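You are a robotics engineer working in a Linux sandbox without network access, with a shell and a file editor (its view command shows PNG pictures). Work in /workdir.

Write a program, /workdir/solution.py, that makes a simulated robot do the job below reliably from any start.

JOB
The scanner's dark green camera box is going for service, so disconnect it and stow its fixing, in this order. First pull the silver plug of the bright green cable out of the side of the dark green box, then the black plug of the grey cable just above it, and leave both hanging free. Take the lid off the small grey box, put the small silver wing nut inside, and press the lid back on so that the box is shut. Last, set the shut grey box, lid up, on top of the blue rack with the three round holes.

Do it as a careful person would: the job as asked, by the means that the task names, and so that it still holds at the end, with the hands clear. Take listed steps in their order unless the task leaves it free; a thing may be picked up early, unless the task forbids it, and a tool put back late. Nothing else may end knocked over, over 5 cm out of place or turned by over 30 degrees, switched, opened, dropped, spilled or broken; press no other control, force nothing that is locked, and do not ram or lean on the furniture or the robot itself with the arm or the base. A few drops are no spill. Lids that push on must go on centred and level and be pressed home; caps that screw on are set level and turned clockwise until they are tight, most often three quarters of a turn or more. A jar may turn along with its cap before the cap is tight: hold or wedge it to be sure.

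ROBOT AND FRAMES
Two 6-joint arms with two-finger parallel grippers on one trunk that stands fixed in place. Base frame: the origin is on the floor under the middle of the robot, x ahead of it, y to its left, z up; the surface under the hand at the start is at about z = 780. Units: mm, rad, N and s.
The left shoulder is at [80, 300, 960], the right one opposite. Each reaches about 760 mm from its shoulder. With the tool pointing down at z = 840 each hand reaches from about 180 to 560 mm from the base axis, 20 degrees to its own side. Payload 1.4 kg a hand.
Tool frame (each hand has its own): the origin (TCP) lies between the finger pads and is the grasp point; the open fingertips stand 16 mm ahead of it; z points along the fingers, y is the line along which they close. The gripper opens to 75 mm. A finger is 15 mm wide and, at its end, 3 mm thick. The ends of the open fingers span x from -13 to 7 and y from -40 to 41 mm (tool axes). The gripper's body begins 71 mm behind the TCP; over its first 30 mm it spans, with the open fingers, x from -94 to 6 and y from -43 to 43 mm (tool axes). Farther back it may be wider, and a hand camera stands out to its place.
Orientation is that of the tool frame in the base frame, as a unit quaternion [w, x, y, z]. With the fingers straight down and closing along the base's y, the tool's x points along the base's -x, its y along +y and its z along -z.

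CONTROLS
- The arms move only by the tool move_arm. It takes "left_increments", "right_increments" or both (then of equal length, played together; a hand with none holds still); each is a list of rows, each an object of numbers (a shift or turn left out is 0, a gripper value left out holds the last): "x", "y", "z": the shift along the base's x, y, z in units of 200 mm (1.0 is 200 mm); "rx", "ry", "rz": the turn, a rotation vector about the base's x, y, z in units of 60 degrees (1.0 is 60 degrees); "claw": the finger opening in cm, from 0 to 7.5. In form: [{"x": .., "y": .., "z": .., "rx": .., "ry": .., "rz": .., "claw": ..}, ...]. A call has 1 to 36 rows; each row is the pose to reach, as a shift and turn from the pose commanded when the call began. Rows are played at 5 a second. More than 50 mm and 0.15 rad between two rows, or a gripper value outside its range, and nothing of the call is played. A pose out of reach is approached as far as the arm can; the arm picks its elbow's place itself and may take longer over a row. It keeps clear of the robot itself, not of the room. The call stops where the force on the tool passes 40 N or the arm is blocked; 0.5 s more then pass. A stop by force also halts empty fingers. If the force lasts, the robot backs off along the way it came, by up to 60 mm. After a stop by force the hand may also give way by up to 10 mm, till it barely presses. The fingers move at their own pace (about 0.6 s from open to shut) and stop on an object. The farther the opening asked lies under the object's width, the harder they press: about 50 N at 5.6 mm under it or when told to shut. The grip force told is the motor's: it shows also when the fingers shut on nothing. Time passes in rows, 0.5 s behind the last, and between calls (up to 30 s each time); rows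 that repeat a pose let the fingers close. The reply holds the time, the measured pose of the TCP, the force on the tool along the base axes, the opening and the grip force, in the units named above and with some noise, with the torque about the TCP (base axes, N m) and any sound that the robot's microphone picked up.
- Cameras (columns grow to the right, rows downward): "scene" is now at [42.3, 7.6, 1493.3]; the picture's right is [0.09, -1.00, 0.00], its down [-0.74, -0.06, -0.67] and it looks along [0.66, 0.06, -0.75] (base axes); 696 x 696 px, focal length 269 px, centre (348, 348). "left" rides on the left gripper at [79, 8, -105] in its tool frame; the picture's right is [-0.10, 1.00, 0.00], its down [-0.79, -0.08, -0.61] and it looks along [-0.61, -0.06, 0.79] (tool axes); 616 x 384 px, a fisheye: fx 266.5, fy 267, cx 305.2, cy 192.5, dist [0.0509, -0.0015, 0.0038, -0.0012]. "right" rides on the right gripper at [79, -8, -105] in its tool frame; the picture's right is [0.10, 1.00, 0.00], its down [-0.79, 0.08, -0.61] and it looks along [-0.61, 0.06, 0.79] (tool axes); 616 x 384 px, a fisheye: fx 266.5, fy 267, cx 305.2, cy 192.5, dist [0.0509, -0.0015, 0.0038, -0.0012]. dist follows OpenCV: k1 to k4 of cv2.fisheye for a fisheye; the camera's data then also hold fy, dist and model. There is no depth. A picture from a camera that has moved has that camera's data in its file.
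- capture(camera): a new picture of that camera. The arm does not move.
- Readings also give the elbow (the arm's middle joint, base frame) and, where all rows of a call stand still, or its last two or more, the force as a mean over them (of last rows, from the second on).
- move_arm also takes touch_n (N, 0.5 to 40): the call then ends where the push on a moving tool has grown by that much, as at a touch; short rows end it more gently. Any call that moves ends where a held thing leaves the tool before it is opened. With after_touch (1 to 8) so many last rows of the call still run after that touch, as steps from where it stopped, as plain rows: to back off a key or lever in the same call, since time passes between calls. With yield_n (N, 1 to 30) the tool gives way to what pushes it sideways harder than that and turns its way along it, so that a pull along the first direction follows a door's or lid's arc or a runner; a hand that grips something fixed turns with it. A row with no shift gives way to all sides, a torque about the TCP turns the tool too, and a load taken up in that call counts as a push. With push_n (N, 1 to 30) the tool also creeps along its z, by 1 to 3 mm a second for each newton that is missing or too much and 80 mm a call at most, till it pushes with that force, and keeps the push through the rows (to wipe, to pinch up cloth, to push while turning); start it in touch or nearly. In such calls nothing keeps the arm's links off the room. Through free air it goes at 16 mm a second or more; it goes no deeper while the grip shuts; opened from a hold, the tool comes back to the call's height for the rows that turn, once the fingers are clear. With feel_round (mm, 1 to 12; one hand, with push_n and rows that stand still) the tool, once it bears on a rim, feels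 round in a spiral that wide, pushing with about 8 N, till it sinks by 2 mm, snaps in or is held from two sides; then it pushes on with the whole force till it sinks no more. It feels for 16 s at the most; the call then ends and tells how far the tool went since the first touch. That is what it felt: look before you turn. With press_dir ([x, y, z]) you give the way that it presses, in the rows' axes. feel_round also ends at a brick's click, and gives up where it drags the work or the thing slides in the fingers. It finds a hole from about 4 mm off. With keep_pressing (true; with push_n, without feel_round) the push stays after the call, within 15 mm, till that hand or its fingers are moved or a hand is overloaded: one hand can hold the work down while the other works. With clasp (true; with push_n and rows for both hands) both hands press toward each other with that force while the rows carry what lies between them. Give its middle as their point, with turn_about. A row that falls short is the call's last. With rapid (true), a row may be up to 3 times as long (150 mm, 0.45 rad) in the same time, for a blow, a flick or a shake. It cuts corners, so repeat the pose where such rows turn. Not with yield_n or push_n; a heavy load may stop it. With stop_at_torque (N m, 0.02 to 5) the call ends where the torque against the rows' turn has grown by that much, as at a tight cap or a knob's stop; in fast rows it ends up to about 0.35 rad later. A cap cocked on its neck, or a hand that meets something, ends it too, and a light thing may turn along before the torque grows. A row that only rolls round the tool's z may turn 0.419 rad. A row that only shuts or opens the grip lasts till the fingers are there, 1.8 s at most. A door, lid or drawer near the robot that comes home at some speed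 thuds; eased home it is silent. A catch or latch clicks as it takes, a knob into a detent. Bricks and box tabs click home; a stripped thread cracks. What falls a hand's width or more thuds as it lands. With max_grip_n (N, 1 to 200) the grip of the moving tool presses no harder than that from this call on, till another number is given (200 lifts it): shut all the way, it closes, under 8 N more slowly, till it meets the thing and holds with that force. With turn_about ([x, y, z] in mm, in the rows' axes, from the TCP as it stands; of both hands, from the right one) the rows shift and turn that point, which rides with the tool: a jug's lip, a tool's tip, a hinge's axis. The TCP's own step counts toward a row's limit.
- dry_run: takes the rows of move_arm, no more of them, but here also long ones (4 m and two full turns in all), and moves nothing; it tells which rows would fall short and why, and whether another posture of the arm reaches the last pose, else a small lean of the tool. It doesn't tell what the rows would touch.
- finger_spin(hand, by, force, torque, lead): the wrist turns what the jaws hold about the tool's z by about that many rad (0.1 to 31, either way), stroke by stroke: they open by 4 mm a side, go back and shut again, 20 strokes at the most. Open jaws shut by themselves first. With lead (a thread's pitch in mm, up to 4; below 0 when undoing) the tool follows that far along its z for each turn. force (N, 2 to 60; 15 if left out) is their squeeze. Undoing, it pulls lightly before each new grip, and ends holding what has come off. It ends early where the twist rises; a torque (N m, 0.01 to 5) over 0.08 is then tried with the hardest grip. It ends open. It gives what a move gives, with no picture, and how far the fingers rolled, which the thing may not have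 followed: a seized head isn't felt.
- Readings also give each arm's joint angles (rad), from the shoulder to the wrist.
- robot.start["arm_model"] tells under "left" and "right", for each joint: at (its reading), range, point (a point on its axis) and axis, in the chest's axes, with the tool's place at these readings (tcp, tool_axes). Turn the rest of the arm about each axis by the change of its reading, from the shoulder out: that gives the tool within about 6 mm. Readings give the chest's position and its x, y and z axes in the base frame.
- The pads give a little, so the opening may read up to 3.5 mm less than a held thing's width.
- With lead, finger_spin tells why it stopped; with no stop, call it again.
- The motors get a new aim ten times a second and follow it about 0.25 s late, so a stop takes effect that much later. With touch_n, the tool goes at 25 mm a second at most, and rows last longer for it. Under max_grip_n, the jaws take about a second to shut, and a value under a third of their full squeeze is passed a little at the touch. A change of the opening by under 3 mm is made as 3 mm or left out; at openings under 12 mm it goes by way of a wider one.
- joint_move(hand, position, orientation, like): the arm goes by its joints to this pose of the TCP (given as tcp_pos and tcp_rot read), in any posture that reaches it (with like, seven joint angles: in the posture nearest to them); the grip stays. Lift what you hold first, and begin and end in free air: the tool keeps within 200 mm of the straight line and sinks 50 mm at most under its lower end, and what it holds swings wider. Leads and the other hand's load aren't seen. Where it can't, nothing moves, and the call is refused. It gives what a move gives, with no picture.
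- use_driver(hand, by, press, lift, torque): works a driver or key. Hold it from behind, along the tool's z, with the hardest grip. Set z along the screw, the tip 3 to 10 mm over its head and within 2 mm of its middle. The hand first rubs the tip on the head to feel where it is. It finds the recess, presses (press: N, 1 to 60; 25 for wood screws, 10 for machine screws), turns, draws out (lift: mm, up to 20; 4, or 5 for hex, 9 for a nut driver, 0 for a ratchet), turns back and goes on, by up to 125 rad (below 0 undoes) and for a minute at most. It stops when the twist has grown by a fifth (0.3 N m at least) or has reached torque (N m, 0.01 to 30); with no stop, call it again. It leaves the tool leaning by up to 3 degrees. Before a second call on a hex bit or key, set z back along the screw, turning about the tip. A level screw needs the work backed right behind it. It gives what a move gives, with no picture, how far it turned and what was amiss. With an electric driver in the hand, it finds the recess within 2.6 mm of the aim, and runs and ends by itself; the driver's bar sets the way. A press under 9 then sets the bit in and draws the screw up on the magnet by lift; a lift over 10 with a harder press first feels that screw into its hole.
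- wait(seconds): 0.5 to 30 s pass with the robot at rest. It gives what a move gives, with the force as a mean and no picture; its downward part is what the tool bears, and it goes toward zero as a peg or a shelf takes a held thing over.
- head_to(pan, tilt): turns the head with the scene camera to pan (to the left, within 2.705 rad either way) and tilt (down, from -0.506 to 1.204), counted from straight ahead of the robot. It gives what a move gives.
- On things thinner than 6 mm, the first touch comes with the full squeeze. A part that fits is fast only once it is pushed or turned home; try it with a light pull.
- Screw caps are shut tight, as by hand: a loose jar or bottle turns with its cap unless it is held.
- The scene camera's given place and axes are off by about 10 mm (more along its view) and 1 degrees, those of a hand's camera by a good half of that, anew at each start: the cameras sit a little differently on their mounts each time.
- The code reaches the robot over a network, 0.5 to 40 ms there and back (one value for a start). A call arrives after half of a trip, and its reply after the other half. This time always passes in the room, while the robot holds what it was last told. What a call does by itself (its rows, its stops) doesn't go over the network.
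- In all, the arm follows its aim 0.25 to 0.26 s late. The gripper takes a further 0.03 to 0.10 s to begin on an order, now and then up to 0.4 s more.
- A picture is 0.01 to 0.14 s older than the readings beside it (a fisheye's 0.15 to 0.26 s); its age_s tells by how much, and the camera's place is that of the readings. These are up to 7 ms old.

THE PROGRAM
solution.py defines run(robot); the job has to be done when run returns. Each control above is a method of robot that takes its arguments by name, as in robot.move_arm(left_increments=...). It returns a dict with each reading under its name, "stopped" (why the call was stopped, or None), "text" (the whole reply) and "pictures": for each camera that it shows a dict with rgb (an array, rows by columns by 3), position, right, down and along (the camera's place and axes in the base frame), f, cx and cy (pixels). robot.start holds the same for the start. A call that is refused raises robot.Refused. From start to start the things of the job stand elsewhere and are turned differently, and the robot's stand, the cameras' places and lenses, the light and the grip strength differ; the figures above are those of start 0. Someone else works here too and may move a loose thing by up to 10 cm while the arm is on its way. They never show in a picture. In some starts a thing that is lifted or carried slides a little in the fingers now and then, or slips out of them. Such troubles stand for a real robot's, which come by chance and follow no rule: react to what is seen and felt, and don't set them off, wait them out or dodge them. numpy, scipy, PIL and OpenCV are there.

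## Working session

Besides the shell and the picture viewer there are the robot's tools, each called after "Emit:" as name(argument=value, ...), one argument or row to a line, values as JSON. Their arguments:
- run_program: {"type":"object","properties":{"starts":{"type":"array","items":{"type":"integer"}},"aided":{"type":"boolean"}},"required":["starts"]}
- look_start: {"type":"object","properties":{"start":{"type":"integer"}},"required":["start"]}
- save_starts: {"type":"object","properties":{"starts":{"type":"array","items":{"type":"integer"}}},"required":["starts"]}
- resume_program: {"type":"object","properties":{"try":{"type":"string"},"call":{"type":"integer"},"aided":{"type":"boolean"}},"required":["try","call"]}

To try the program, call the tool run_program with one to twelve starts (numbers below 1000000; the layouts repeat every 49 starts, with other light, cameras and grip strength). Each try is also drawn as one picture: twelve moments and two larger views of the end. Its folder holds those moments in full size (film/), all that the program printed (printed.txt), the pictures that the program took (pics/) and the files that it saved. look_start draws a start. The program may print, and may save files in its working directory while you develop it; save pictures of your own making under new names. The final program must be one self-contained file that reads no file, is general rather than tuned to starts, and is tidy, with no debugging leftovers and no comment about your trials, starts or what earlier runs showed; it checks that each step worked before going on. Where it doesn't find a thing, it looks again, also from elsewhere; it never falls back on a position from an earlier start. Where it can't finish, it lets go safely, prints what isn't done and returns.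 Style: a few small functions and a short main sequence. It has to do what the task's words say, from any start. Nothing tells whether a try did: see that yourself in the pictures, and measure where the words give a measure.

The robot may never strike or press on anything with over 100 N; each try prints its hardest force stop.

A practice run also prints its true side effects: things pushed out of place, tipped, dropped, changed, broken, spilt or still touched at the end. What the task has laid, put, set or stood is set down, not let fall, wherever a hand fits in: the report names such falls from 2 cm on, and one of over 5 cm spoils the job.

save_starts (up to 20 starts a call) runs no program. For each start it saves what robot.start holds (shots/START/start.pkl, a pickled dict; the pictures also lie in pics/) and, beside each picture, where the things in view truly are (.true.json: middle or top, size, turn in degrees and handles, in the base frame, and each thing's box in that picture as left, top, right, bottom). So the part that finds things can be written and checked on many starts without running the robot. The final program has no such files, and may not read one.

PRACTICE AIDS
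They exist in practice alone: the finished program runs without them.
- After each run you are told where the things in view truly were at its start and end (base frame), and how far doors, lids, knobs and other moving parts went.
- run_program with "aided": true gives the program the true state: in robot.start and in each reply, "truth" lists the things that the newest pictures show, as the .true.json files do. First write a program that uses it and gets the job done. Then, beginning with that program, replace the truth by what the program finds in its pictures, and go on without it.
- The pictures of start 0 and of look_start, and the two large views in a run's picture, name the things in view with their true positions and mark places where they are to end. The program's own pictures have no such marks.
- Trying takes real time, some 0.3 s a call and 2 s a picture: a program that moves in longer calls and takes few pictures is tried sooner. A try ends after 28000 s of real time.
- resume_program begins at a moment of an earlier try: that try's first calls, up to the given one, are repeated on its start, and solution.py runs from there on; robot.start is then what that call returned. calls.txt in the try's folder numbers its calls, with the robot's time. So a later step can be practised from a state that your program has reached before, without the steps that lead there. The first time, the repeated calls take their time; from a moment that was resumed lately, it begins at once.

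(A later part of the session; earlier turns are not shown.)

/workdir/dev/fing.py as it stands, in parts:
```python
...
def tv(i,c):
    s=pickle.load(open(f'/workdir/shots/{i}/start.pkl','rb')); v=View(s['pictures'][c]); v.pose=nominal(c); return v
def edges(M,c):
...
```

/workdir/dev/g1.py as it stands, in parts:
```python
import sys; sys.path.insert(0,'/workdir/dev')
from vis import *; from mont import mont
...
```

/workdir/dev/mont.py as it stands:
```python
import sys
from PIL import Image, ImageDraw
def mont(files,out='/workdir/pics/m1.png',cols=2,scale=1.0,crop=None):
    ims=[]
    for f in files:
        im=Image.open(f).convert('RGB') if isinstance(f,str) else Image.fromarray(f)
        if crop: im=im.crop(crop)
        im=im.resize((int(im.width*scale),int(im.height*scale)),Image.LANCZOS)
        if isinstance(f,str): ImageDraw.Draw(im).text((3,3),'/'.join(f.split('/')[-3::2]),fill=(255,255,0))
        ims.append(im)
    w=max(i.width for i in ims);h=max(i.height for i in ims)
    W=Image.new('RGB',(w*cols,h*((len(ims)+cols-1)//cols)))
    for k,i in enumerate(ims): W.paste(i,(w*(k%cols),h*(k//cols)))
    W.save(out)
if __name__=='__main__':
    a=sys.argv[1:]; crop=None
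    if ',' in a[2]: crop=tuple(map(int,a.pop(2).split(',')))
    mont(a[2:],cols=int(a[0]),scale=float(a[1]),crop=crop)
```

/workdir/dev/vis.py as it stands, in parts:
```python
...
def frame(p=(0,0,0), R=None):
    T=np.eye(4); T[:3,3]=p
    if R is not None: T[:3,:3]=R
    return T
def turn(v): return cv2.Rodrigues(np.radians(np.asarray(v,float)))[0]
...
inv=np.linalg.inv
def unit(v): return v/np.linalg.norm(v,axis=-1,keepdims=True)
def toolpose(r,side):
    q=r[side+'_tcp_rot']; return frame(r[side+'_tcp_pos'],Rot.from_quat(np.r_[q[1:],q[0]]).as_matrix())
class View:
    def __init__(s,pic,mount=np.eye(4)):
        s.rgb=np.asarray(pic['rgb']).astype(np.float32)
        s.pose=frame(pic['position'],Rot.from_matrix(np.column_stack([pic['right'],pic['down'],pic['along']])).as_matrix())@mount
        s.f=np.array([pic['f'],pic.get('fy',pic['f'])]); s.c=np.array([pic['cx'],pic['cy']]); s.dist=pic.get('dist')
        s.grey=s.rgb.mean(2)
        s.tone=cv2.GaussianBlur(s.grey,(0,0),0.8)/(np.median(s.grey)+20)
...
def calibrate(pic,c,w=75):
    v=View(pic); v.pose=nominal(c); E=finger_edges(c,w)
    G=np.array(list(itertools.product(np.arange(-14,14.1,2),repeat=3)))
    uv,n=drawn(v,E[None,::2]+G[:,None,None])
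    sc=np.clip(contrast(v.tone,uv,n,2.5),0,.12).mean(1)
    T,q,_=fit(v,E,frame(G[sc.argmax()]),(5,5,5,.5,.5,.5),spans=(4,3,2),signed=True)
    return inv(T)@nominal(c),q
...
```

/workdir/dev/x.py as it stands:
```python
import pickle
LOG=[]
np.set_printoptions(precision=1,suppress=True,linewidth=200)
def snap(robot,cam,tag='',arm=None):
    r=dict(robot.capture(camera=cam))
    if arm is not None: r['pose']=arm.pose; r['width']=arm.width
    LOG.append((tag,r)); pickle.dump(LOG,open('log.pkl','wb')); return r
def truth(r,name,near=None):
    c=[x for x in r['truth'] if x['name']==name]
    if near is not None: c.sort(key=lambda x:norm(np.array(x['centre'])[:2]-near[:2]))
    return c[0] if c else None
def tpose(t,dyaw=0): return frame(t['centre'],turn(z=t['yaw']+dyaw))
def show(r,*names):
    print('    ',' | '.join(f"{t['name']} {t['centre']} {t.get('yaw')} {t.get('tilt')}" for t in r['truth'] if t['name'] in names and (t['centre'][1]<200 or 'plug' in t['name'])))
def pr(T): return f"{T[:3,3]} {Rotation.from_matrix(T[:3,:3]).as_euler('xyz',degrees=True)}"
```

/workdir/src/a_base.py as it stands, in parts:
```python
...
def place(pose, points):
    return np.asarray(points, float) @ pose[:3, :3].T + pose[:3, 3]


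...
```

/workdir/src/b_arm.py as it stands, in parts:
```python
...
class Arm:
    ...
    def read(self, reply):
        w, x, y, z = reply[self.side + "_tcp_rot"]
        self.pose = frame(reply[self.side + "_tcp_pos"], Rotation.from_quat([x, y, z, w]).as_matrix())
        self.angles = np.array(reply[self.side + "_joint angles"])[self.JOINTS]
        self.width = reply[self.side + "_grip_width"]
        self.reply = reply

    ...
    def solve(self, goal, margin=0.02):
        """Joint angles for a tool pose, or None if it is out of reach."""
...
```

Emit:
run_program(
  starts=[0],
  aided=true,
)

```text
start 0: the program ran to its end; ended at 96 s after 120 calls; force stops 0; side effects: none; picture: runs/016_start0/film.png
truly, at the start (base frame, mm): data plug middle [650.0, 276.0, 1226.0], turned -120.0 degrees; trigger plug middle [659.0, 281.0, 1268.0], turned -120.0 degrees; parts box middle [460.0, -152.0, 802.0], turned -90.0 degrees; wing nut middle [542.0, -19.0, 790.0], turned 50.0 degrees; blue component rack middle [733.0, -178.0, 830.0], turned 160.0 degrees; parts box lid middle [460.0, 298.0, 835.0], turned -90.0 degrees; parts box middle [460.0, 298.0, 802.0], turned -90.0 degrees; parts box lid middle [460.0, -152.0, 835.0], turned -90.0 degrees; black scanner lead middle [762.0, 497.0, 937.0]; black link cable middle [707.0, 439.0, 1161.0]; green data cable middle [654.0, 341.0, 1241.0]; camera box data socket middle [679.0, 259.0, 1226.0], slid to -0.0 (shut 0.0, open 0.0)
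truly, at the end (base frame, mm): data plug middle [652.0, 295.0, 1178.0], turned -128.0 degrees; trigger plug middle [648.0, 293.0, 1245.0], turned -119.0 degrees; parts box middle [460.0, -152.0, 802.0], turned -90.0 degrees; wing nut middle [542.0, -19.0, 790.0], turned 50.0 degrees; blue component rack middle [733.0, -178.0, 830.0], turned 160.0 degrees; grey trigger cable middle [651.0, 338.0, 1265.0]; parts box lid middle [460.0, -152.0, 835.0], turned -90.0 degrees; green data cable middle [657.0, 351.0, 1225.0]; camera box trigger socket middle [687.0, 265.0, 1268.0], slid to -0.0 (shut 0.0, open 0.0); camera box data socket middle [679.0, 259.0, 1226.0], slid to -0.0 (shut 0.0, open 0.0); black link cable middle [707.0, 439.0, 1161.0]; scanner box middle [805.0, 292.0, 1230.0], turned -120.0 degrees
truly, parts that move: camera box data socket slides from 0 (shut) to 0 (open) mm: -0 at the start, -0 to -0 on the way, -0 at the end; camera box trigger socket slides from 0 (shut) to 0 (open) mm: 0 at the start, 0 to 0 on the way, -0 at the end
0 2.7/0.3 2.8/0.5 1.6/0.3 2.0/0.5 1.0/0.3 [-1.8 -5.8  6.  -0.9 -0.9 -1.6]
1 1.5/0.3 0.4/0.2 1.2/0.4 1.1/0.1 1.2/0.2 [-1.2 -8.7  3.1  0.9 -4.1 -2.6]
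2 1.7/0.3 1.8/0.3 1.6/0.5 2.8/0.7 2.4/0.6 [-0.3 -5.3  2.4 -4.9 -1.2  1.2]
3 1.2/0.4 1.4/0.2 0.6/0.1 0.7/0.1 1.8/0.5 [ 0.3 -2.   0.2  2.6 -3.1 -1.3]
4 1.4/0.1 0.9/0.1 1.2/0.5 1.6/0.4 1.3/0.4 [ 1.3  0.6 -3.   1.5  1.7 -0.2]
5 0.7/0.2 0.7/0.6 2.9/0.6 2.3/0.2 1.4/0.4 [ 0.3  0.5 -1.7 -4.5 -1.8 -0.1]
6 2.6/0.4 0.5/0.2 3.9/0.7 1.5/0.3 0.7/0.2 [ 0.4  0.7 -7.4  3.   1.5  0.5]
7 1.3/0.2 1.2/0.3 1.6/0.5 1.3/0.3 0.6/0.2 [-0.6  5.  -3.   5.8  0.4  2.7]
8 3.5/0.6 2.1/0.2 1.0/0.5 1.6/0.5 1.3/0.4 [-3.7 -1.8 -1.3 -1.2 -2.9  2.9]
9 2.7/0.6 0.7/0.2 1.3/0.3 1.9/0.8 0.5/0.3 [ 2.2 -3.8 -0.7 -5.3 -0.7  3.2]
10 2.5/0.5 0.8/0.1 1.1/0.3 1.8/0.4 3.4/0.5 [-1.7  0.4 -4.7 -1.7 -0.2  3.4]
11 2.6/0.5 1.5/0.2 0.9/0.5 1.2/0.5 1.1/0.4 [-1.9  2.3 -2.9 -4.8 -1.8  5.1]
12 2.3/0.2 1.5/0.3 1.6/0.4 1.6/0.3 1.7/0.5 [ 0.1 -2.6 -3.6 -4.6 -0.3 -0.1]
13 3.0/0.8 1.8/0.4 2.4/0.4 2.2/0.2 1.4/0.4 [-1.9  4.9 -5.4  6.4 -4.5  2.1]
w 14.5
3 [-11.5   9.2  -0.8] [0.2 0.3 1.4] 13.2 [4.9, -0.5, 0.6]
6 [-17.3  15.3  -0.9] [0.2 0.5 3.2] 13.2 [3.5, -1.9, -0.9]
9 [-24.7  21.9   3.6] [0.2 0.2 5.1] 13.2 [2.0, -2.5, -1.8]
     data plug [612.0, 302.0, 1229.0] -123.0 91
     data plug [648.0, 297.0, 1177.0] -132.0 76
     data plug [652.0, 295.0, 1178.0] -128.0 77
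     data plug [652.0, 295.0, 1178.0] -128.0 77
w 12.1
3 [-13.8   7.1   5.6] [ 0.4 -0.4  1.6] 11.9 [-0.2, 0.5, -1.2]
6 [-20.5  14.6   5.1] [ 0.2 -0.3  3.5] 11.9 [4.5, -0.9, -0.3]
     trigger plug [625.0, 308.0, 1263.0] -119.0 90
     trigger plug [648.0, 291.0, 1249.0] -117.0 73
     trigger plug [648.0, 293.0, 1245.0] -119.0 75
     trigger plug [648.0, 293.0, 1245.0] -119.0 75
```

```bash
cd /workdir; cat > dev/pv.py <<'E'
import sys; sys.path.insert(0,'/workdir/dev')
from mont import *
import numpy as np, cv2
a=sys.argv[1:]; crop=None
if ',' in a[2]: crop=tuple(map(int,a.pop(2).split(',')))
ims=[]
for f in a[2:]:
    im=Image.open(f).convert('RGB')
    if crop: im=im.crop(crop)
    im=(255*(np.array(im)/255)**.65).astype(np.uint8); im=cv2.resize(im,None,fx=float(a[1]),fy=float(a[1]),interpolation=cv2.INTER_AREA if float(a[1])<1 else cv2.INTER_CUBIC)
    cv2.putText(im,f.replace('runs/','').replace('/pics','').replace('.png','').replace('.jpg','')[-40:],(3,12),0,.4,(255,255,0),1); ims.append(im)
mont(ims,cols=int(a[0]))
E
python3 dev/pv.py 4 1.2 130,0,490,260 runs/016_start0/pics/[01][0-9][0-9]_left.png; grep -i -h -c . runs/016_start0/calls.txt
```

```text
120
```

View /workdir/pics/m1.png

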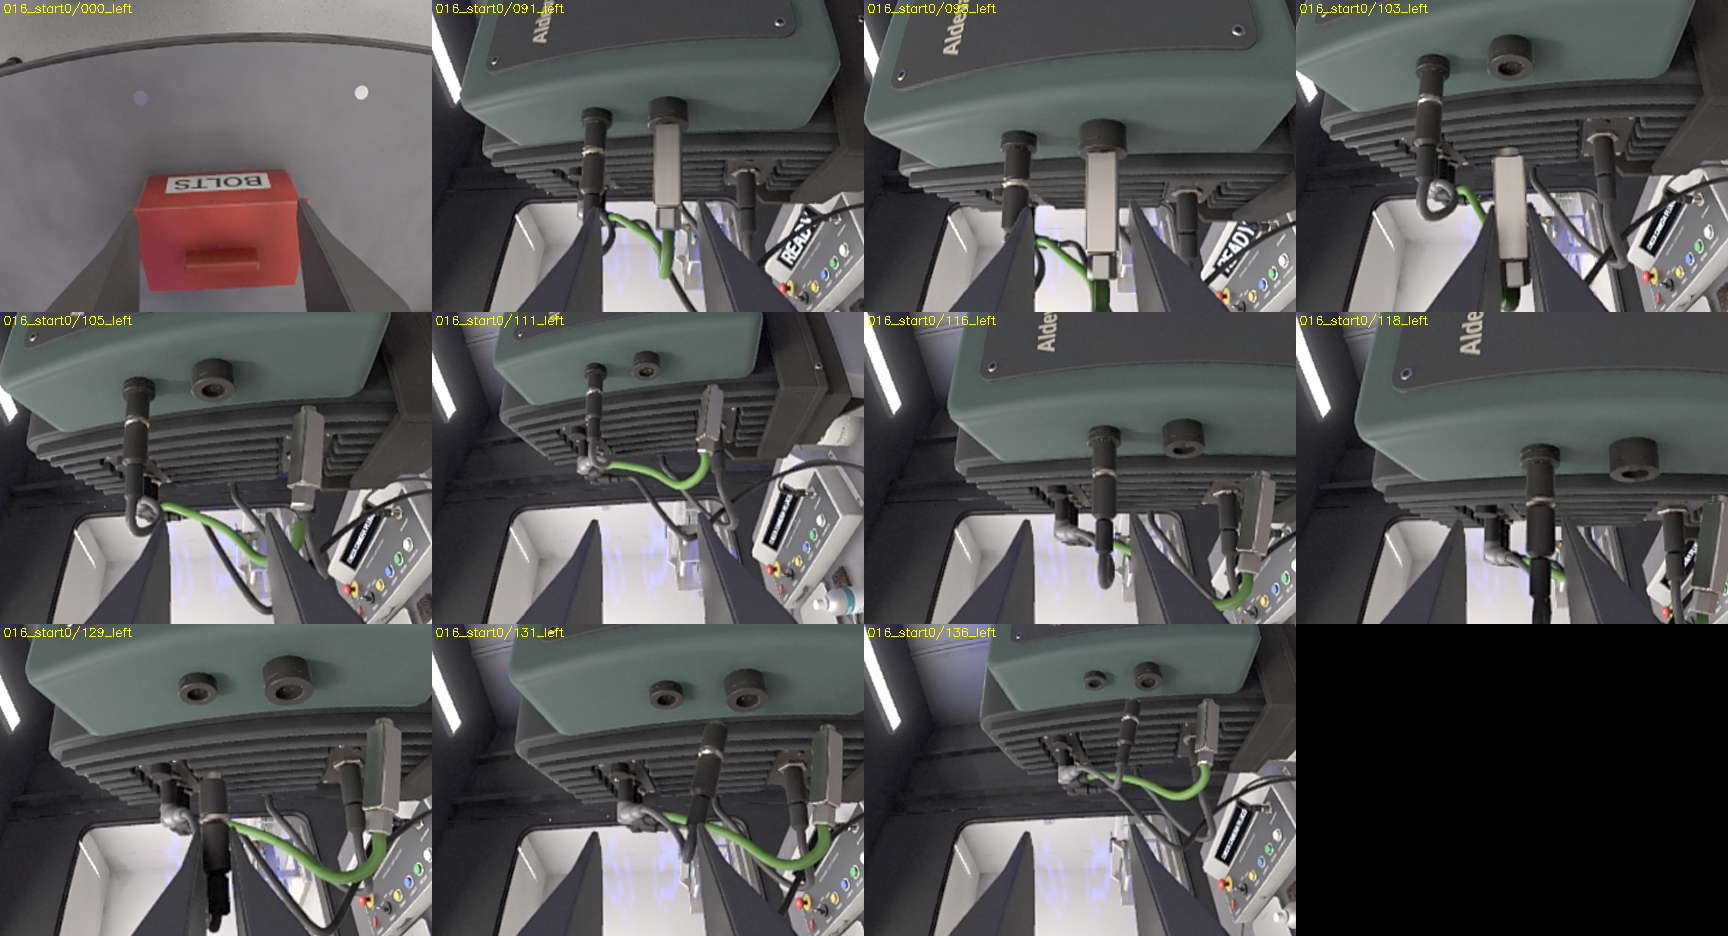

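```bash
cd /workdir; cat > src/c_vision.py <<'E'
# ---------------------------------------------------------------- pictures

class View:
    """A picture with its camera. Pixels covered by the hidden point sets carry no edges."""

    def __init__(self, picture, pose=None, hidden=()):
        axes = np.column_stack([picture[key] for key in ("right", "down", "along")])
        self.pose = frame(picture["position"], Rotation.from_matrix(axes).as_matrix()) if pose is None else pose
        self.focal = np.array([picture["f"], picture.get("fy", picture["f"])])
        self.centre = np.array([picture["cx"], picture["cy"]])
        self.angles = np.linspace(0, 1.5, 1500)
        self.radii = (self.angles * np.polyval([*picture["dist"][::-1], 1], self.angles ** 2)
                      if "dist" in picture else np.tan(self.angles))
        self.rgb = np.asarray(picture["rgb"], np.float32)
        covered = np.zeros(self.rgb.shape[:2], np.uint8)
        for points in hidden:
            cv2.fillConvexPoly(covered, cv2.convexHull(self.project(points).round().astype(np.int32)), 1)
        blank = np.where(cv2.dilate(covered, np.ones((5, 5))), np.nan, 0)
        red, green, blue = cv2.GaussianBlur(self.rgb, (0, 0), 0.8).transpose(2, 0, 1)
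        grey = (red + green + blue) / 3
        self.channels = {"tone": grey / (np.median(grey) + 20) + blank,
                         "green": 3 * (green - red) / (green + red + 12) + blank}

    def project(self, points):
        local = place(inv(self.pose), points)
        aside = np.hypot(local[..., 0], local[..., 1]) + 1e-9
        radius = np.interp(np.arctan2(aside, local[..., 2]), self.angles, self.radii)
        return local[..., :2] * (radius / aside)[..., None] * self.focal + self.centre

    def rays(self, pixels):
        flat = (np.asarray(pixels, float) - self.centre) / self.focal
        angle = np.interp(norm(flat, axis=-1, keepdims=True), self.radii, self.angles)
        return np.concatenate([unit(flat) * np.sin(angle), np.cos(angle)], -1) @ self.pose[:3, :3].T

    def hit(self, pixels, level):
        """Where the rays of the pixels meet a level plane."""
        rays, eye = self.rays(pixels), self.pose[:3, 3]
        return eye + rays * (level - eye[2]) / rays[..., 2:]

    def drawn(self, edges):
        """Pixels and inward normals of edge pieces."""
        ends = self.project(edges)
        along = unit(ends[..., 1, :] - ends[..., 0, :])
        return ends[..., 0, :], along[..., ::-1] * [1, -1]

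    def contrast(self, channel, pixels, across):
        return sample(self.channels[channel], pixels + across) - sample(self.channels[channel], pixels - across)


def sample(image, pixels):
    return map_coordinates(image, [pixels[..., 1], pixels[..., 0]], order=1, cval=np.nan)


def pieces(corners, spacing):
    """Short edge pieces spread evenly along a chain of corners."""
    length = np.r_[0, np.cumsum(norm(np.diff(corners, axis=0), axis=1))]
    marks = np.arange(spacing / 2, length[-1] - 0.1, spacing)[:, None] + [0, 0.1]
    return np.stack([np.interp(marks, length, column) for column in np.transpose(corners)], -1)


class Shape:
    """Convex parts, front ones first, each brighter (1), darker (-1) or either (0) than what is around it."""

    def __init__(self, channel, spacing, *parts):
        self.channel, self.spacing, self.parts = channel, spacing, parts

    def edges(self, eye):
        side = unit(np.cross(eye, [0.3, 0.9, 0.1]))
        axes = np.column_stack([side, np.cross(side, unit(eye)), -unit(eye)])

        def flat(points):
            local = (points - eye) @ axes
            return np.float32(local[:, :2] / local[:, 2:] * 100)

        edges, signs, fronts = [], [], []
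        for points, sign in self.parts:
            rim = points[cv2.convexHull(flat(points), clockwise=True, returnPoints=False)[:, 0]]
            part = pieces(np.vstack([rim, rim[:1]]), self.spacing)
            for piece, spot in zip(part, flat(part[:, 0]).tolist()):
                if all(cv2.pointPolygonTest(front, spot, True) < -0.5 for front in fronts):
                    edges.append(piece)
                    signs.append(sign)
            fronts.append(flat(rim))
        return np.array(edges), np.array(signs)


def nudged(pose, offset):
    return pose @ frame(offset[:3], turn(*offset[3:]))


def signed(contrast, signs):
    return np.nan_to_num(np.where(signs, contrast * signs, abs(contrast)))


def search(view, shape, guess, spread):
    """Offset from the guess at which the shape's outline has most contrast, by narrowing random search."""
    random = np.random.default_rng(0)
    offsets, best = random.normal(size=(1200, 6)) * spread, np.zeros(6)
    for width in (6, 5, 4, 3, 3, 2, 2, 1.5, 1.5):
        edges, signs = shape.edges(place(inv(nudged(guess, best)), view.pose[:3, 3]))
        rotations = Rotation.from_rotvec(offsets[:, 3:], degrees=True).as_matrix()
        moved = edges[::2] @ rotations.transpose(0, 2, 1)[:, None] + offsets[:, None, None, :3]
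        pixels, inward = view.drawn(place(guess, moved))
        contrast = signed(view.contrast(shape.channel, pixels, inward * width), signs[::2])
        score = np.tanh(contrast / 0.15).mean(1) - 0.002 * ((offsets / spread) ** 2).sum(1)
        elite = offsets[np.argsort(-score)[:30]]
        best = elite[0]
        offsets = np.vstack([elite, np.repeat(elite[:15], 20, 0) + random.multivariate_normal(
            np.zeros(6), np.cov(elite.T) / 3, 300)])
    return best


def fit(view, shape, guess, spread):
    """Pose of a shape near a guess, and the share of its visible outline that lies on edges."""
    spread = np.array(spread, float)
    offset = search(view, shape, guess, spread)
    for span in (4, 3, 2):
        edges, signs = shape.edges(place(inv(nudged(guess, offset)), view.pose[:3, 3]))
        pixels, inward = view.drawn(place(nudged(guess, offset), edges))
        steps = np.arange(-span, span + 0.1, 0.25)[:, None]
        raw = view.contrast(shape.channel, pixels + steps[..., None] * inward, inward)
        contrast = signed(raw, signs)
        peaks = contrast[1:-1] * (contrast[1:-1] >= np.maximum(contrast[2:], contrast[:-2]))
        nearest = np.argmax(peaks * np.exp(-0.5 * (steps[1:-1] / span) ** 2), 0)
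        weight = np.clip(peaks[nearest, np.arange(len(edges))] / 0.04 - 0.5, 0, 1)
        targets = pixels + steps[1:-1][nearest] * inward

        def misses(offset):
            return ((view.project(place(nudged(guess, offset), edges[:, 0])) - targets) * inward).sum(1)

        offset = least_squares(lambda x: np.r_[weight * np.arctan(misses(x) * 3 / span), x / spread],
                               offset, x_scale=spread, max_nfev=15).x
    matched = (abs(misses(offset)) < 1) & (weight > 0)
    return nudged(guess, offset), matched.sum() / max(np.isfinite(raw).all(0).sum(), len(edges) / 2)


def block(x, y, z, radius=0):
    """Corner points of a block given by its three ranges; its upright edges may be rounded."""
    arc = np.radians(np.arange(0, 91, 22.5))
    return np.array([[x[i] + (1 - 2 * i) * radius * (1 - np.cos(a)), y[j] + (1 - 2 * j) * radius * (1 - np.sin(a)), level]
                     for i, j, a, level in itertools.product((0, 1), (0, 1), arc, z)])


E
cat > dev/d.py <<'E'
import sys, glob, json, time; sys.path.insert(0,'/workdir/dev')
for _f in sorted(glob.glob('/workdir/src/*.py'))+['/workdir/dev/x.py']: exec(compile(open(_f).read(),_f,'exec'))
from mont import mont
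def draw(view,items,scale=2,gamma=0.65,crop=None,text=''):
    im=cv2.resize((255*(view.rgb/255)**gamma).astype(np.uint8),None,fx=scale,fy=scale,interpolation=cv2.INTER_CUBIC)
    for (sh,T),c in zip(items,((255,0,0),(0,255,0),(255,255,0),(0,255,255),(255,0,255))*3):
        P=place(T,sh.edges(place(inv(T),view.pose[:3,3]))[0][:,0] if hasattr(sh,'edges') else sh)
        for u in (view.project(P)+.5)*scale-.5:
            if np.abs(u).max()<1e4: cv2.circle(im,(int(round(u[0])),int(round(u[1]))),1 if scale>=2 else 0,c,-1)
    if crop:
        if len(crop)==2:
            sh,T=items[0]; P=place(T,sh.edges(place(inv(T),view.pose[:3,3]))[0][:,0] if hasattr(sh,'edges') else sh); m=view.project(P).mean(0)
            x=int(np.clip(m[0]-crop[0]/2,0,view.rgb.shape[1]-crop[0])); y=int(np.clip(m[1]-crop[1]/2,0,view.rgb.shape[0]-crop[1])); crop=(x,y,x+crop[0],y+crop[1])
        a=[int(c*scale) for c in crop]; im=im[a[1]:a[3],a[0]:a[2]].copy()
    cv2.putText(im,text,(3,12),0,.42,(255,255,0),1)
    return im
def shot(i): return pickle.load(open(f'/workdir/shots/{i}/start.pkl','rb')), json.load(open(f'/workdir/shots/{i}/pics/000_scene.true.json'))['things']
def bundle(views,make,par,psig,spans=(6,4,3,2,2),research=True):
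    """views: list of [view, guess, spread, offset]; make(par)->list of shapes"""
    par=np.array(par,float); p0=par.copy()
    for it,span in enumerate(spans):
        C=[]
        shs=make(par); ds=[make(par+np.eye(len(par))[k]*.05) for k in range(len(par))]
        H=np.diag(1/np.array(psig,float)**2); g=H@(p0-par); back=[]
        for V in views:
            v,G,sp,off=V
            if off is None or (research and it<2): off=V[3]=search(v,shs[0],G,np.array(sp,float))
            T=nudged(G,off); eye=place(inv(T),v.pose[:3,3]); A=[];B=[];r=[]
            for si,sh in enumerate(shs):
                E,sg=sh.edges(eye); px,n=v.drawn(place(T,E)); st=np.arange(-span,span+.1,.25)[:,None]
                c=signed(v.contrast(sh.channel,px+st[...,None]*n,n),sg); pk=c[1:-1]*(c[1:-1]>=np.maximum(c[2:],c[:-2])); k=np.argmax(pk*np.exp(-.5*(st[1:-1]/span)**2),0)
                w=np.clip(pk[k,np.arange(len(E))]/.04-.5,0,1); d=st[1:-1][k][:,0]; w=w/np.sqrt(1+(d*3/span)**2)
                P=np.vstack([p for p,_ in sh.parts]); Jp=[]
                own=[]
                for e in E:
                    t=unit(e[1]-e[0]); s=(P-e[0])@t; dd=norm(P-e[0]-s[:,None]*t,axis=1)
                    own.append((np.argmin(dd+1e3*(s>0)),np.argmin(dd+1e3*(s<=0))))
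                own=np.array(own); la=norm(P[own[:,0]]-E[:,0],axis=1); lb=norm(P[own[:,1]]-E[:,0],axis=1); f=(la/(la+lb+1e-9))[:,None]
                for dsh in ds:
                    D=np.vstack([p for p,_ in dsh[si].parts])-P
                    Jp.append(((v.project(place(T,E[:,0]+D[own[:,0]]*(1-f)+D[own[:,1]]*f))-px)*n).sum(1)/.05)
                Jo=[((v.project(place(nudged(G,off+np.eye(6)[k]*.01),E[:,0]))-px)*n).sum(1)/.01 for k in range(6)]
                A.append(np.array(Jp).T*w[:,None]);B.append(np.array(Jo).T*w[:,None]);r.append(d*w)
            A=np.vstack(A+[np.zeros((6,len(par)))]);B=np.vstack(B+[np.diag(1/np.array(sp,float))]);r=np.concatenate(r+[-off/sp])
            Bi=np.linalg.pinv(B); Ar=A-B@(Bi@A); H+=Ar.T@Ar; g+=Ar.T@r; back.append((V,Bi,A,r))
        dp=np.linalg.solve(H,g); par+=dp
        for V,Bi,A,r in back: V[3]=V[3]+Bi@(r-A@dp)
        print(span,par,np.mean([np.std(b[3]) for b in back]).round(2))
    return par
E
cat > dev/g2.py <<'E'
exec(open('/workdir/dev/d.py').read())
import vis
views=[]
for i in range(0,35,2):
    s,th=shot(i); views.append([View(s['pictures']['scene']),tpose(truth({'truth':th},'data plug'),90),(12,12,12,1,1,1),None])
for run,st in (('015_start0',0),('015_start4',4),('004_start0',0)):
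    s,th=shot(st); cam,q=vis.calibrate(s['pictures']['left'],'left'); stated=inv(vis.toolpose(s,'left'))@View(s['pictures']['left']).pose
    for tag,r in pickle.load(open(f'runs/{run}/log.pkl','rb')):
        p=r['pictures'].get('left')
        if p and p['position'][2]>1100: views.append([View(p,View(p).pose@inv(stated)@cam),tpose(truth({'truth':th},'data plug'),90),(8,8,8,3,3,3),None])
def slab(x,y,z,r): return block(x,z,y,r)[:,[0,2,1]]
def make(p):
    x0,x1,y0,y1,z0,z1,r,a0,a1,b0,b1,py,s0,s1=p
    body=np.vstack([slab((x0,x1),(y0+8,y1),(z0,z1),r),slab((x0+2.5,x1-2.5),(y0+2.5,y0+2.5),(z0+2.5,z1-2.5),r-2.5),slab((x0+8,x1-8),(y0,y0),(z0+8,z1-8),r-8)])
    return [Shape('green',5,(slab((a0,a1),(py,py),(b0,b1),7),-1),(body,1)),Shape('tone',2,(block((s0,s1),(-7,7),(-7,7)),0))]
par=bundle(views,make,[43,255,-28,35,-97,112,16,66,155,-74,90,-29,-20,26],[10,30,10,10,10,10,3,10,10,10,10,10,4,4],spans=(8,6,4,4,3,3,2,2))
sh=make(par); print(np.mean([v[3] for v in views[:18]],0)); 
for v in views[18:]: print(v[3])
mont([draw(v,[(sh[0],nudged(G,o)),(sh[1],nudged(G,o))],crop=(310,210)) for v,G,s,o in (views[0],views[5],views[19],views[22],views[-1],views[-3])],cols=3)
E
time python3 dev/g2.py
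```

```text
8 [ 46.3 259.2 -30.   42.1 -97.1 116.2  13.5  62.8 142.5 -70.3  90.4 -34.7 -20.   27.1] 1.4
6 [ 47.6 258.9 -32.   44.2 -95.7 116.2  10.7  59.  136.3 -66.9  88.  -40.2 -19.7  28.6] 1.05
4 [ 48.5 258.6 -34.6  44.4 -95.6 115.8   8.6  57.9 135.2 -65.9  87.6 -42.8 -19.6  29.9] 0.71
4 [ 49.3 260.1 -36.8  43.8 -95.8 116.2   7.6  57.7 135.3 -65.3  88.1 -44.8 -19.3  31.9] 0.69
3 [ 48.9 258.3 -38.7  43.2 -95.2 115.3   6.1  57.2 134.9 -64.9  88.6 -45.1 -19.7  32. ] 0.55
3 [ 49.1 258.2 -40.   43.1 -95.  115.3   5.1  57.7 135.6 -64.9  89.6 -45.1 -19.6  32.4] 0.54
2 [ 47.7 255.4 -40.6  42.2 -94.5 114.2   5.2  57.1 134.9 -64.8  89.7 -44.4 -20.2  31.7] 0.42
2 [ 47.1 254.  -41.1  41.8 -94.3 113.7   5.   57.3 135.  -65.   90.  -44.  -20.4  31.6] 0.41
[ 0.7  5.9 -7.8 -5.  -1.2 -1. ]
[  4.3   4.8 -12.6  -2.6   0.6  -3.8]
[  2.2 -12.    3.2  -6.    4.6   3. ]
[-3.4  1.2 -2.3 -4.3  2.9  0.3]
[-1.9  0.9 -4.9 -4.4  3.1 -0.6]
[ 4.9  6.6 -7.4 -2.8  1.5  0.8]
[ 1.2 10.2 -8.8 -4.5 -1.4 -2.4]
[ -0.2 -10.8  -1.7  -7.7   2.3   2.6]
[-10.6  -4.8  -6.3  -3.8   3.3   4.3]
[-1.7 -0.2 -4.  -6.7  0.8 -0.5]
[ 2.8  6.9 -5.9 -7.4  0.6  0.2]
[  0.3   3.7 -11.3  -2.8   1.7  -0.9]
[ 0.3  5.7 -9.5 -3.7  2.5  0.1]
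[ 0.8  6.2 -8.6 -4.8  3.   0.7]
[ 1.5  6.4 -7.2 -5.7  3.3  1.2]
real	0m22.602s
user	0m22.196s
sys	0m0.542s
```

View /workdir/pics/m1.png

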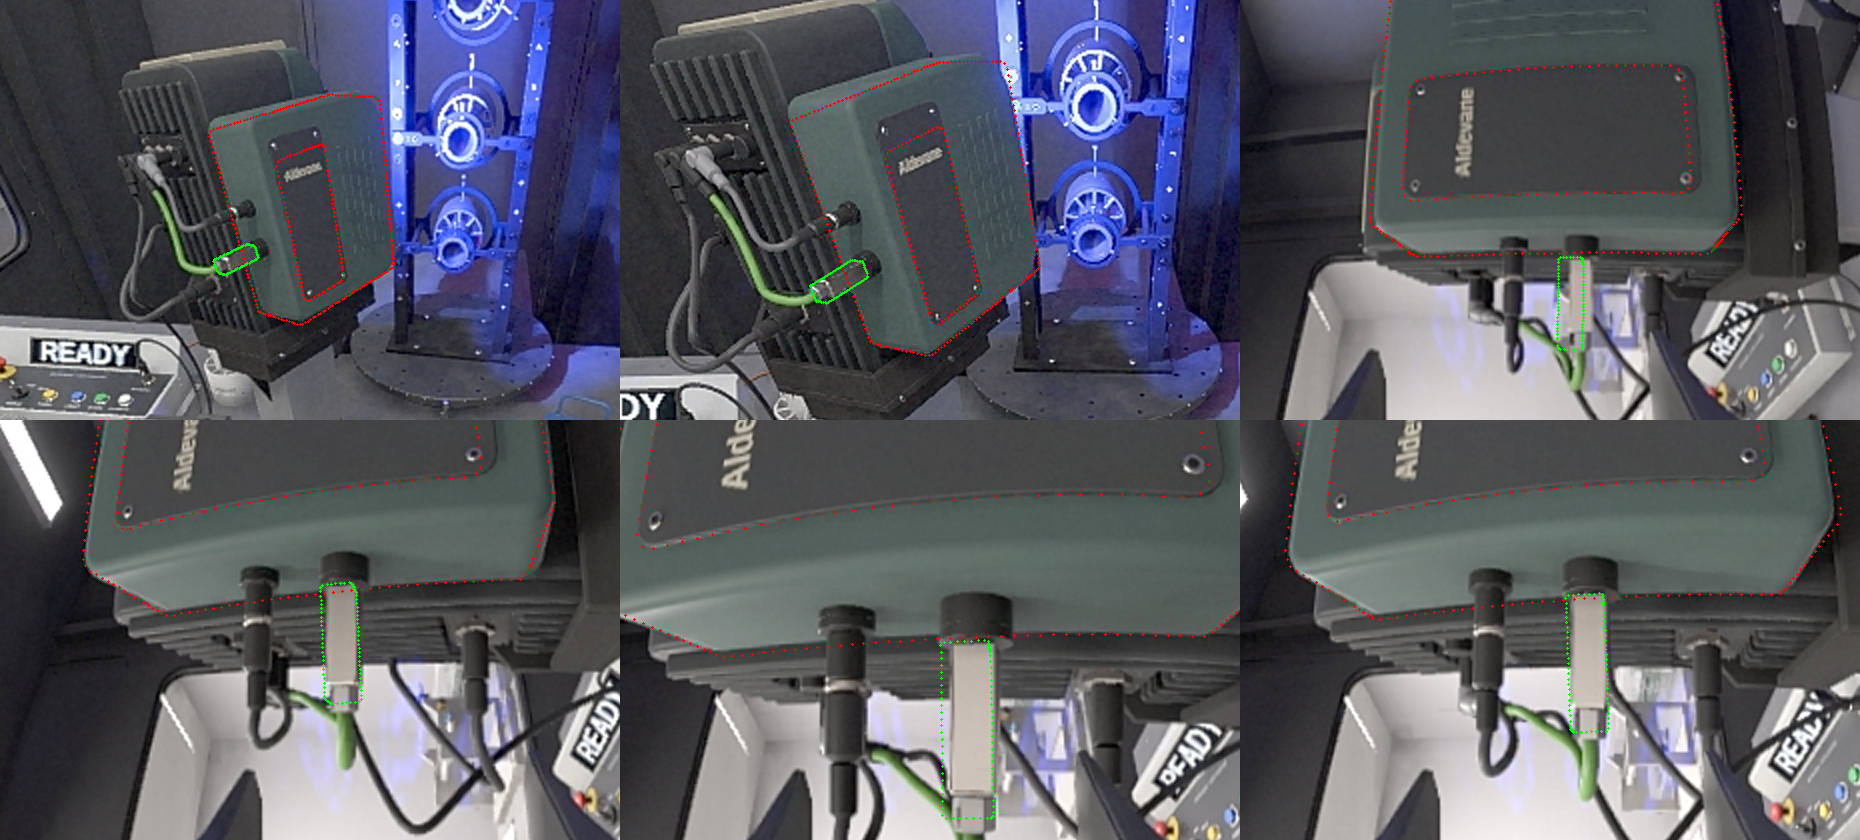

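```bash
cd /workdir; cat > dev/g3.py <<'E'
src=open('/workdir/dev/g2.py').read(); exec(src[:src.index('def slab')])
# points: 0 far-top,1 near-top,2 far-bottom,3 near-bottom,4 plug front,5 plug rear,6 ring
obs={19:{0:(283,113),1:(276,232),2:(608,96),3:(615,223),4:(485,323),5:(483,415),6:(398,348)},
27:{1:(78,127),3:(501,28),4:(348,201),5:(355,323),6:(247,249)},
30:{1:(81,109),3:(673,43),4:(435,243),5:(434,406),6:(292,289)},
31:{1:(43,125),3:(717,55),4:(443,280),5:(442,467),6:(283,330)}}
obs={i:{k:(np.array(u)+.5)/2.5-.5+[150,0] for k,u in o.items()} for i,o in obs.items()}
P0=np.array([[140,-36,92],[68,-36,92],[140,-36,-64],[68,-36,-64],[28,-7,0],[-16,-7,0],[16,2.5,42]],float)
for i in range(18):
    v,G,sp,_=views[i]; g=v.rgb.min(2); th=g-cv2.medianBlur(g,5); pk=np.argwhere((th>18)&(th>=cv2.dilate(th,np.ones((5,5)))))[:,::-1].astype(float)
    u=v.project(place(G,P0[:4])); best=None
    for d in itertools.product(range(-14,15),repeat=2):
        D=norm(pk[None]-(u+d)[:,None],axis=2); c=np.minimum(D.min(1),7).sum()
        if best is None or c<best[0]: best=(c,D.argmin(1),D.min(1))
    if best[2].max()<6:
        o={}
        for k,j in enumerate(best[1]):
            x,y=pk[j].astype(int); w=np.clip(th[y-1:y+2,x-1:x+2],0,None); o[k]=pk[j]+[(w.sum(0)@[-1,0,1])/w.sum(),(w.sum(1)@[-1,0,1])/w.sum()]
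        obs[i]=o
ids=list(obs); print(ids)
def res(x):
    P=x[:21].reshape(7,3); r=[(P[4,1:]-[-7,0])/.1,(P[5,1:]-[-7,0])/.1,(P[6,1:]-[2.7,42])/.4,[(P[4,0]+P[5,0]-12)/2]]
    for i,o in zip(ids,x[21:].reshape(-1,6)):
        v,G,sp,_=views[i]; G=G@frame(rotation=turn(y=1)); r.append(o/sp)
        for k,u in obs[i].items(): r.append((v.project(place(nudged(G,o),P[k]))-u)/.4)
    return np.concatenate(r)
s=least_squares(res,np.r_[P0.ravel(),np.zeros(6*len(ids))],loss='soft_l1'); print(s.x[:21].reshape(7,3)); print(s.x[21:].reshape(-1,6)[:4],s.x[21:].reshape(-1,6)[4:].mean(0)); print(np.std(s.fun))
E
python3 dev/g3.py
```

```text
[19, 27, 30, 31, 0, 4, 7, 14]
[[131.3 -34.6  96.9]
 [ 68.1 -31.3  96.9]
 [133.6 -45.3 -58.3]
 [ 69.  -41.5 -58. ]
 [ 28.3  -7.    0. ]
 [-15.8  -7.   -0. ]
 [ 18.8   2.7  41.8]]
[[ 6.2  1.1 -3.8 -0.9  3.5  2.8]
 [ 5.2  5.7 -9.6 -6.2  1.2 -0.2]
 [ 4.2  7.2 -9.9 -4.4  3.9  0.1]
 [ 4.   6.  -9.5 -3.5  3.6  1.5]] [-4.1 -6.2 -1.3  2.8 -0.6 -0.5]
1.9889123783982334
```

```bash
cd /workdir; cat > /tmp/a.py <<'E'
src=open('/workdir/dev/g2.py').read(); exec(src[:src.index('def slab')])
ims=[]
for i in (0,5,17):
    v,G,_,_=views[i]; c=v.project(place(G,[100,0,10])).astype(int); crop=(c[0]-80,c[1]-85,c[0]+80,c[1]+85); print(i,crop)
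    ims.append(draw(v,[],scale=4,crop=crop))
mont(ims,cols=3)
for i in range(18,len(views)): print(i,place(inv(views[i][1]),views[i][0].pose[:3,3]))
E
python3 /tmp/a.py
```

```text
0 (np.int64(204), np.int64(118), np.int64(364), np.int64(288))
5 (np.int64(177), np.int64(119), np.int64(337), np.int64(289))
17 (np.int64(146), np.int64(171), np.int64(306), np.int64(341))
18 [-139.2 -285.   -30.7]
19 [ -25.5 -323.8   24.6]
20 [-131.9 -191.7   26. ]
21 [ -58.3 -228.3   54.7]
22 [ -53.9 -226.6  -34.9]
23 [-141.1 -284.1  -24.9]
24 [ -29.7 -322.6   31. ]
25 [-136.4 -190.6   31.6]
26 [ -62.9 -226.5   59.7]
27 [ -57.2 -227.   -28.5]
28 [ -64.3 -232.2   -4.9]
29 [ -39.9 -199.8   -7.2]
30 [ -23.  -174.2   -6.3]
31 [  -7.7 -155.    -5.4]
```

View /workdir/pics/m1.png

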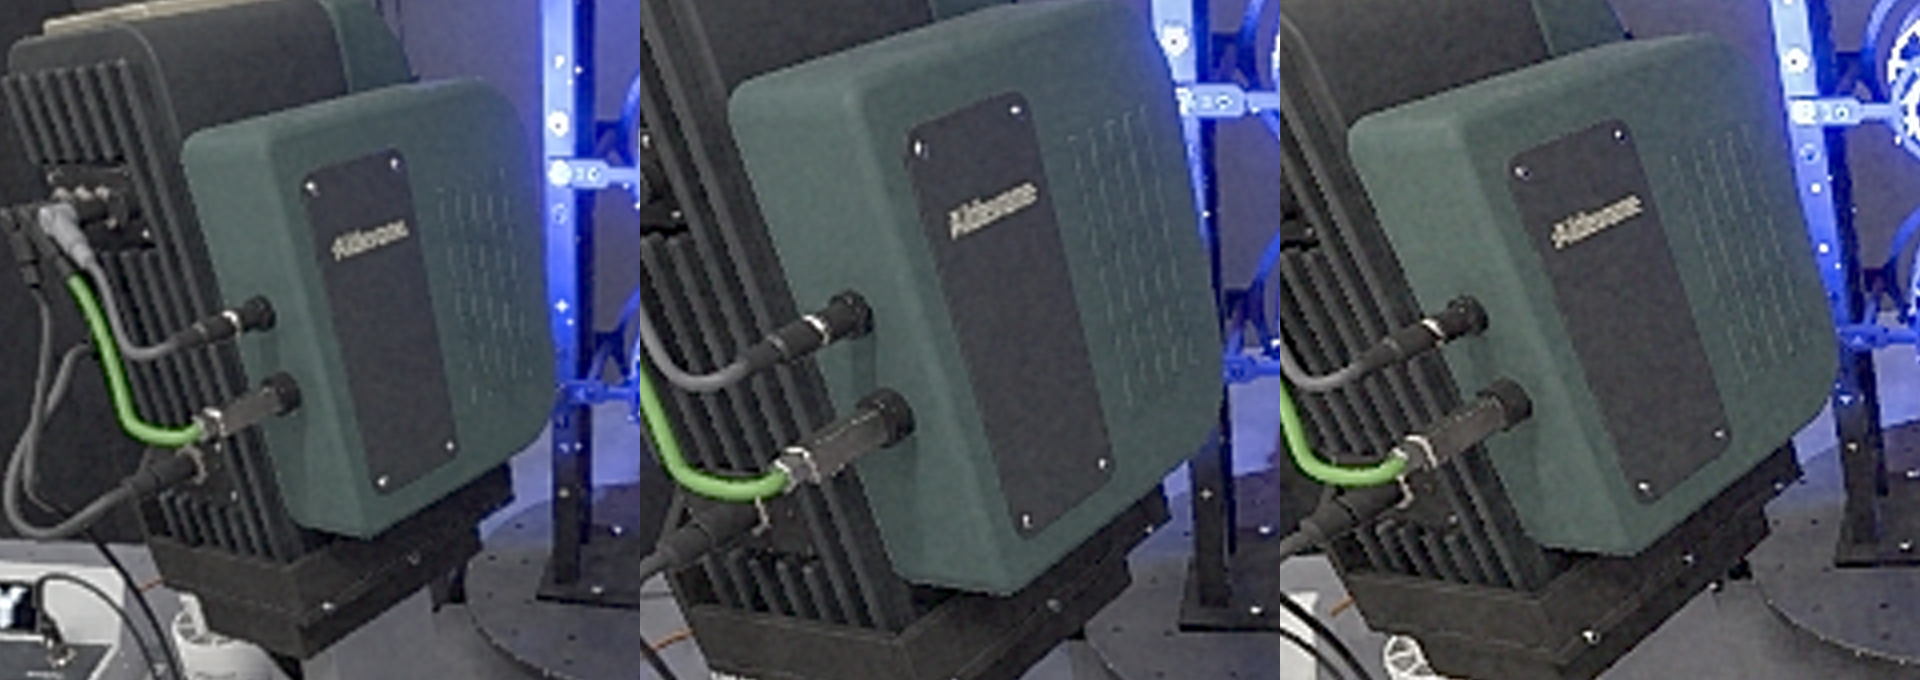

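```bash
cd /workdir; python3 - <<'E'
s=open('dev/g3.py').read()
a=s.index('for i in range(18):'); b=s.index('ids=list')
s=s[:a]+'''for i,c,o in ((0,(204,118),[(394,162),(311,186),(450,446),(383,483),(277,398),(212,424),(231,321)]),(5,(177,119),[(375,110),(280,149),(462,465),(387,521),(242,424),(163,465),(175,326)]),(17,(146,171),[(339,134),(241,171),(439,434),(365,486),(222,410),(140,452),(154,328)])):
    obs[i]={k:(np.array(u)+.5)/4-.5+c for k,u in enumerate(o)}
'''+s[b:].replace("P[k]))-u)","P[k]+[0,6.5*(i<18 and k>3),0]))-u)")
open('dev/g3.py','w').write(s)
E
python3 dev/g3.py
```

```text
[19, 27, 30, 31, 0, 5, 17]
[[136.6 -17.9 101.1]
 [ 71.8 -18.3 101.3]
 [137.3 -40.7 -56.8]
 [ 71.4 -41.9 -56. ]
 [ 28.4  -7.    0. ]
 [-15.7  -7.    0. ]
 [ 18.1   3.   41.2]]
[[ 6.7  4.  -3.9  1.1  4.  -0.1]
 [ 5.5  7.  -9.2 -2.8  1.2 -2.8]
 [ 4.5  8.7 -9.6 -1.4  3.9 -3.5]
 [ 4.2  7.2 -9.1 -0.1  3.6 -1.7]] [ 5.4 -0.6  1.7 -0.4 -0.2 -0.3]
1.1558327410769424
```

```bash
cd /workdir; cat > dev/g4.py <<'E'
src=open('/workdir/dev/g2.py').read(); exec(src[:src.index('def make')])
for v in views: v[1]=v[1]@frame(rotation=turn(y=1))
for v in views[:18]: v[2]=(5,5,5,.3,.3,.3)
def cyl(x,r,z): 
    t=np.radians(np.arange(0,360,20)); return np.array([[a,r*np.cos(k),z+r*np.sin(k)] for a in x for k in t])
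def make(p):
    x0,x1,y0,y1,z0,z1,r,a0,a1,b0,b1,py,s0,s1,roll,x2=p; R=turn(x=roll).T
    body=np.vstack([slab((x0,x1),(y0+5,y1),(z0,z1),r),slab((x0+5,x1-5),(y0,y0),(z0+5,z1-5),r-5),slab((x2,x2),(y0+5,y1),(z0+40,z1-40),0)])
    return [Shape('green',5,(slab((a0,a1),(py,py),(b0,b1),7)@R,-1),(cyl((30,x0),11,0)@R,-1),(cyl((x0-6,x0),8,43)@R,-1),(body@R,1)),Shape('tone',1,(block((s0,s1),(-7,-7),(-6,6))@R,1))]
par=bundle(views,make,[43,225,-28,35,-92,125,12,65,144,-56,110,-29,-16,28,-11,255],[10,30,10,10,10,10,3,10,10,10,10,10,1,1,3,20],spans=(8,6,4,4,3,3,2,2))
sh=make(par); print(np.mean([v[3] for v in views[:18]],0),np.std([v[3] for v in views[:18]],0)); 
for v in views[18:]: print(v[3])
mont([draw(v,[(sh[0],nudged(G,o)),(sh[1],nudged(G,o))],crop=(310,210)) for v,G,s,o in (views[0],views[5],views[19],views[22],views[-1],views[-3])],cols=3)
E
time python3 dev/g4.py
```

```text
8 [ 40.2 227.  -34.9  33.1 -91.1 125.6  13.5  59.7 140.1 -61.6 104.2 -35.3 -17.5  27.5 -10.8 261.4] 1.28
6 [ 39.2 231.5 -36.2  33.3 -90.9 125.9  14.   58.1 138.7 -65.  103.5 -36.  -18.4  26.4 -10.8 265.4] 0.92
4 [ 38.9 232.1 -36.9  33.6 -90.8 125.7  13.4  57.7 138.1 -66.2 103.3 -36.2 -18.7  26.2 -10.6 264.4] 0.62
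4 [ 38.8 233.5 -36.7  33.9 -91.  125.9  13.7  57.7 138.1 -66.6 103.3 -36.2 -18.8  26.2 -10.5 264.5] 0.61
3 [ 39.  233.6 -36.8  34.2 -91.3 126.   13.6  58.  138.2 -66.9 103.3 -36.3 -18.7  26.4 -10.2 263.5] 0.51
3 [ 39.2 233.7 -36.6  34.4 -91.6 126.3  13.9  58.3 138.5 -67.2 103.4 -36.2 -18.6  26.5 -10.  263.1] 0.5
2 [ 39.5 234.  -36.5  34.7 -92.1 126.6  14.1  58.7 138.9 -67.4 103.4 -36.2 -18.4  26.8  -9.8 262.9] 0.38
2 [ 39.7 234.5 -36.1  34.8 -92.5 126.9  14.4  59.  139.2 -67.6 103.5 -36.1 -18.3  27.   -9.6 263.1] 0.37
[-3.5 -3.6 -0.  -0.   0.2 -0. ] [10.8  8.3  7.7  0.2  0.3  0.3]
[ 12.3   8.3 -13.2   2.2   2.5  -2.2]
[ 8.9  3.1 -4.8  3.   3.4  0.2]
[ 7.  10.9 -8.3 -1.2  6.3  0.2]
[  5.5   7.5 -12.2   2.4   3.3  -0.8]
[ 9.6  9.  -8.7  2.9  2.5 -0.6]
[ 8.3 12.5 -9.5  0.4  0.6 -0.6]
[ 6.5  2.3 -8.1 -0.4  2.   0.1]
[ -9.6  -8.5 -10.   -2.7   4.4   1.3]
[  6.3   6.  -11.3   0.7   0.7  -0.5]
[ 8.5 10.3 -8.9  0.7  0.5 -0.4]
[  8.3  10.8 -12.2   3.3   2.8  -0.2]
[  6.9  10.9 -11.2   2.6   2.9  -0.6]
[  6.9  10.8 -10.7   2.5   3.   -0.8]
[ 6.9 10.3 -9.8  1.8  3.3 -1.2]
real	0m22.279s
user	0m21.890s
sys	0m0.596s
```

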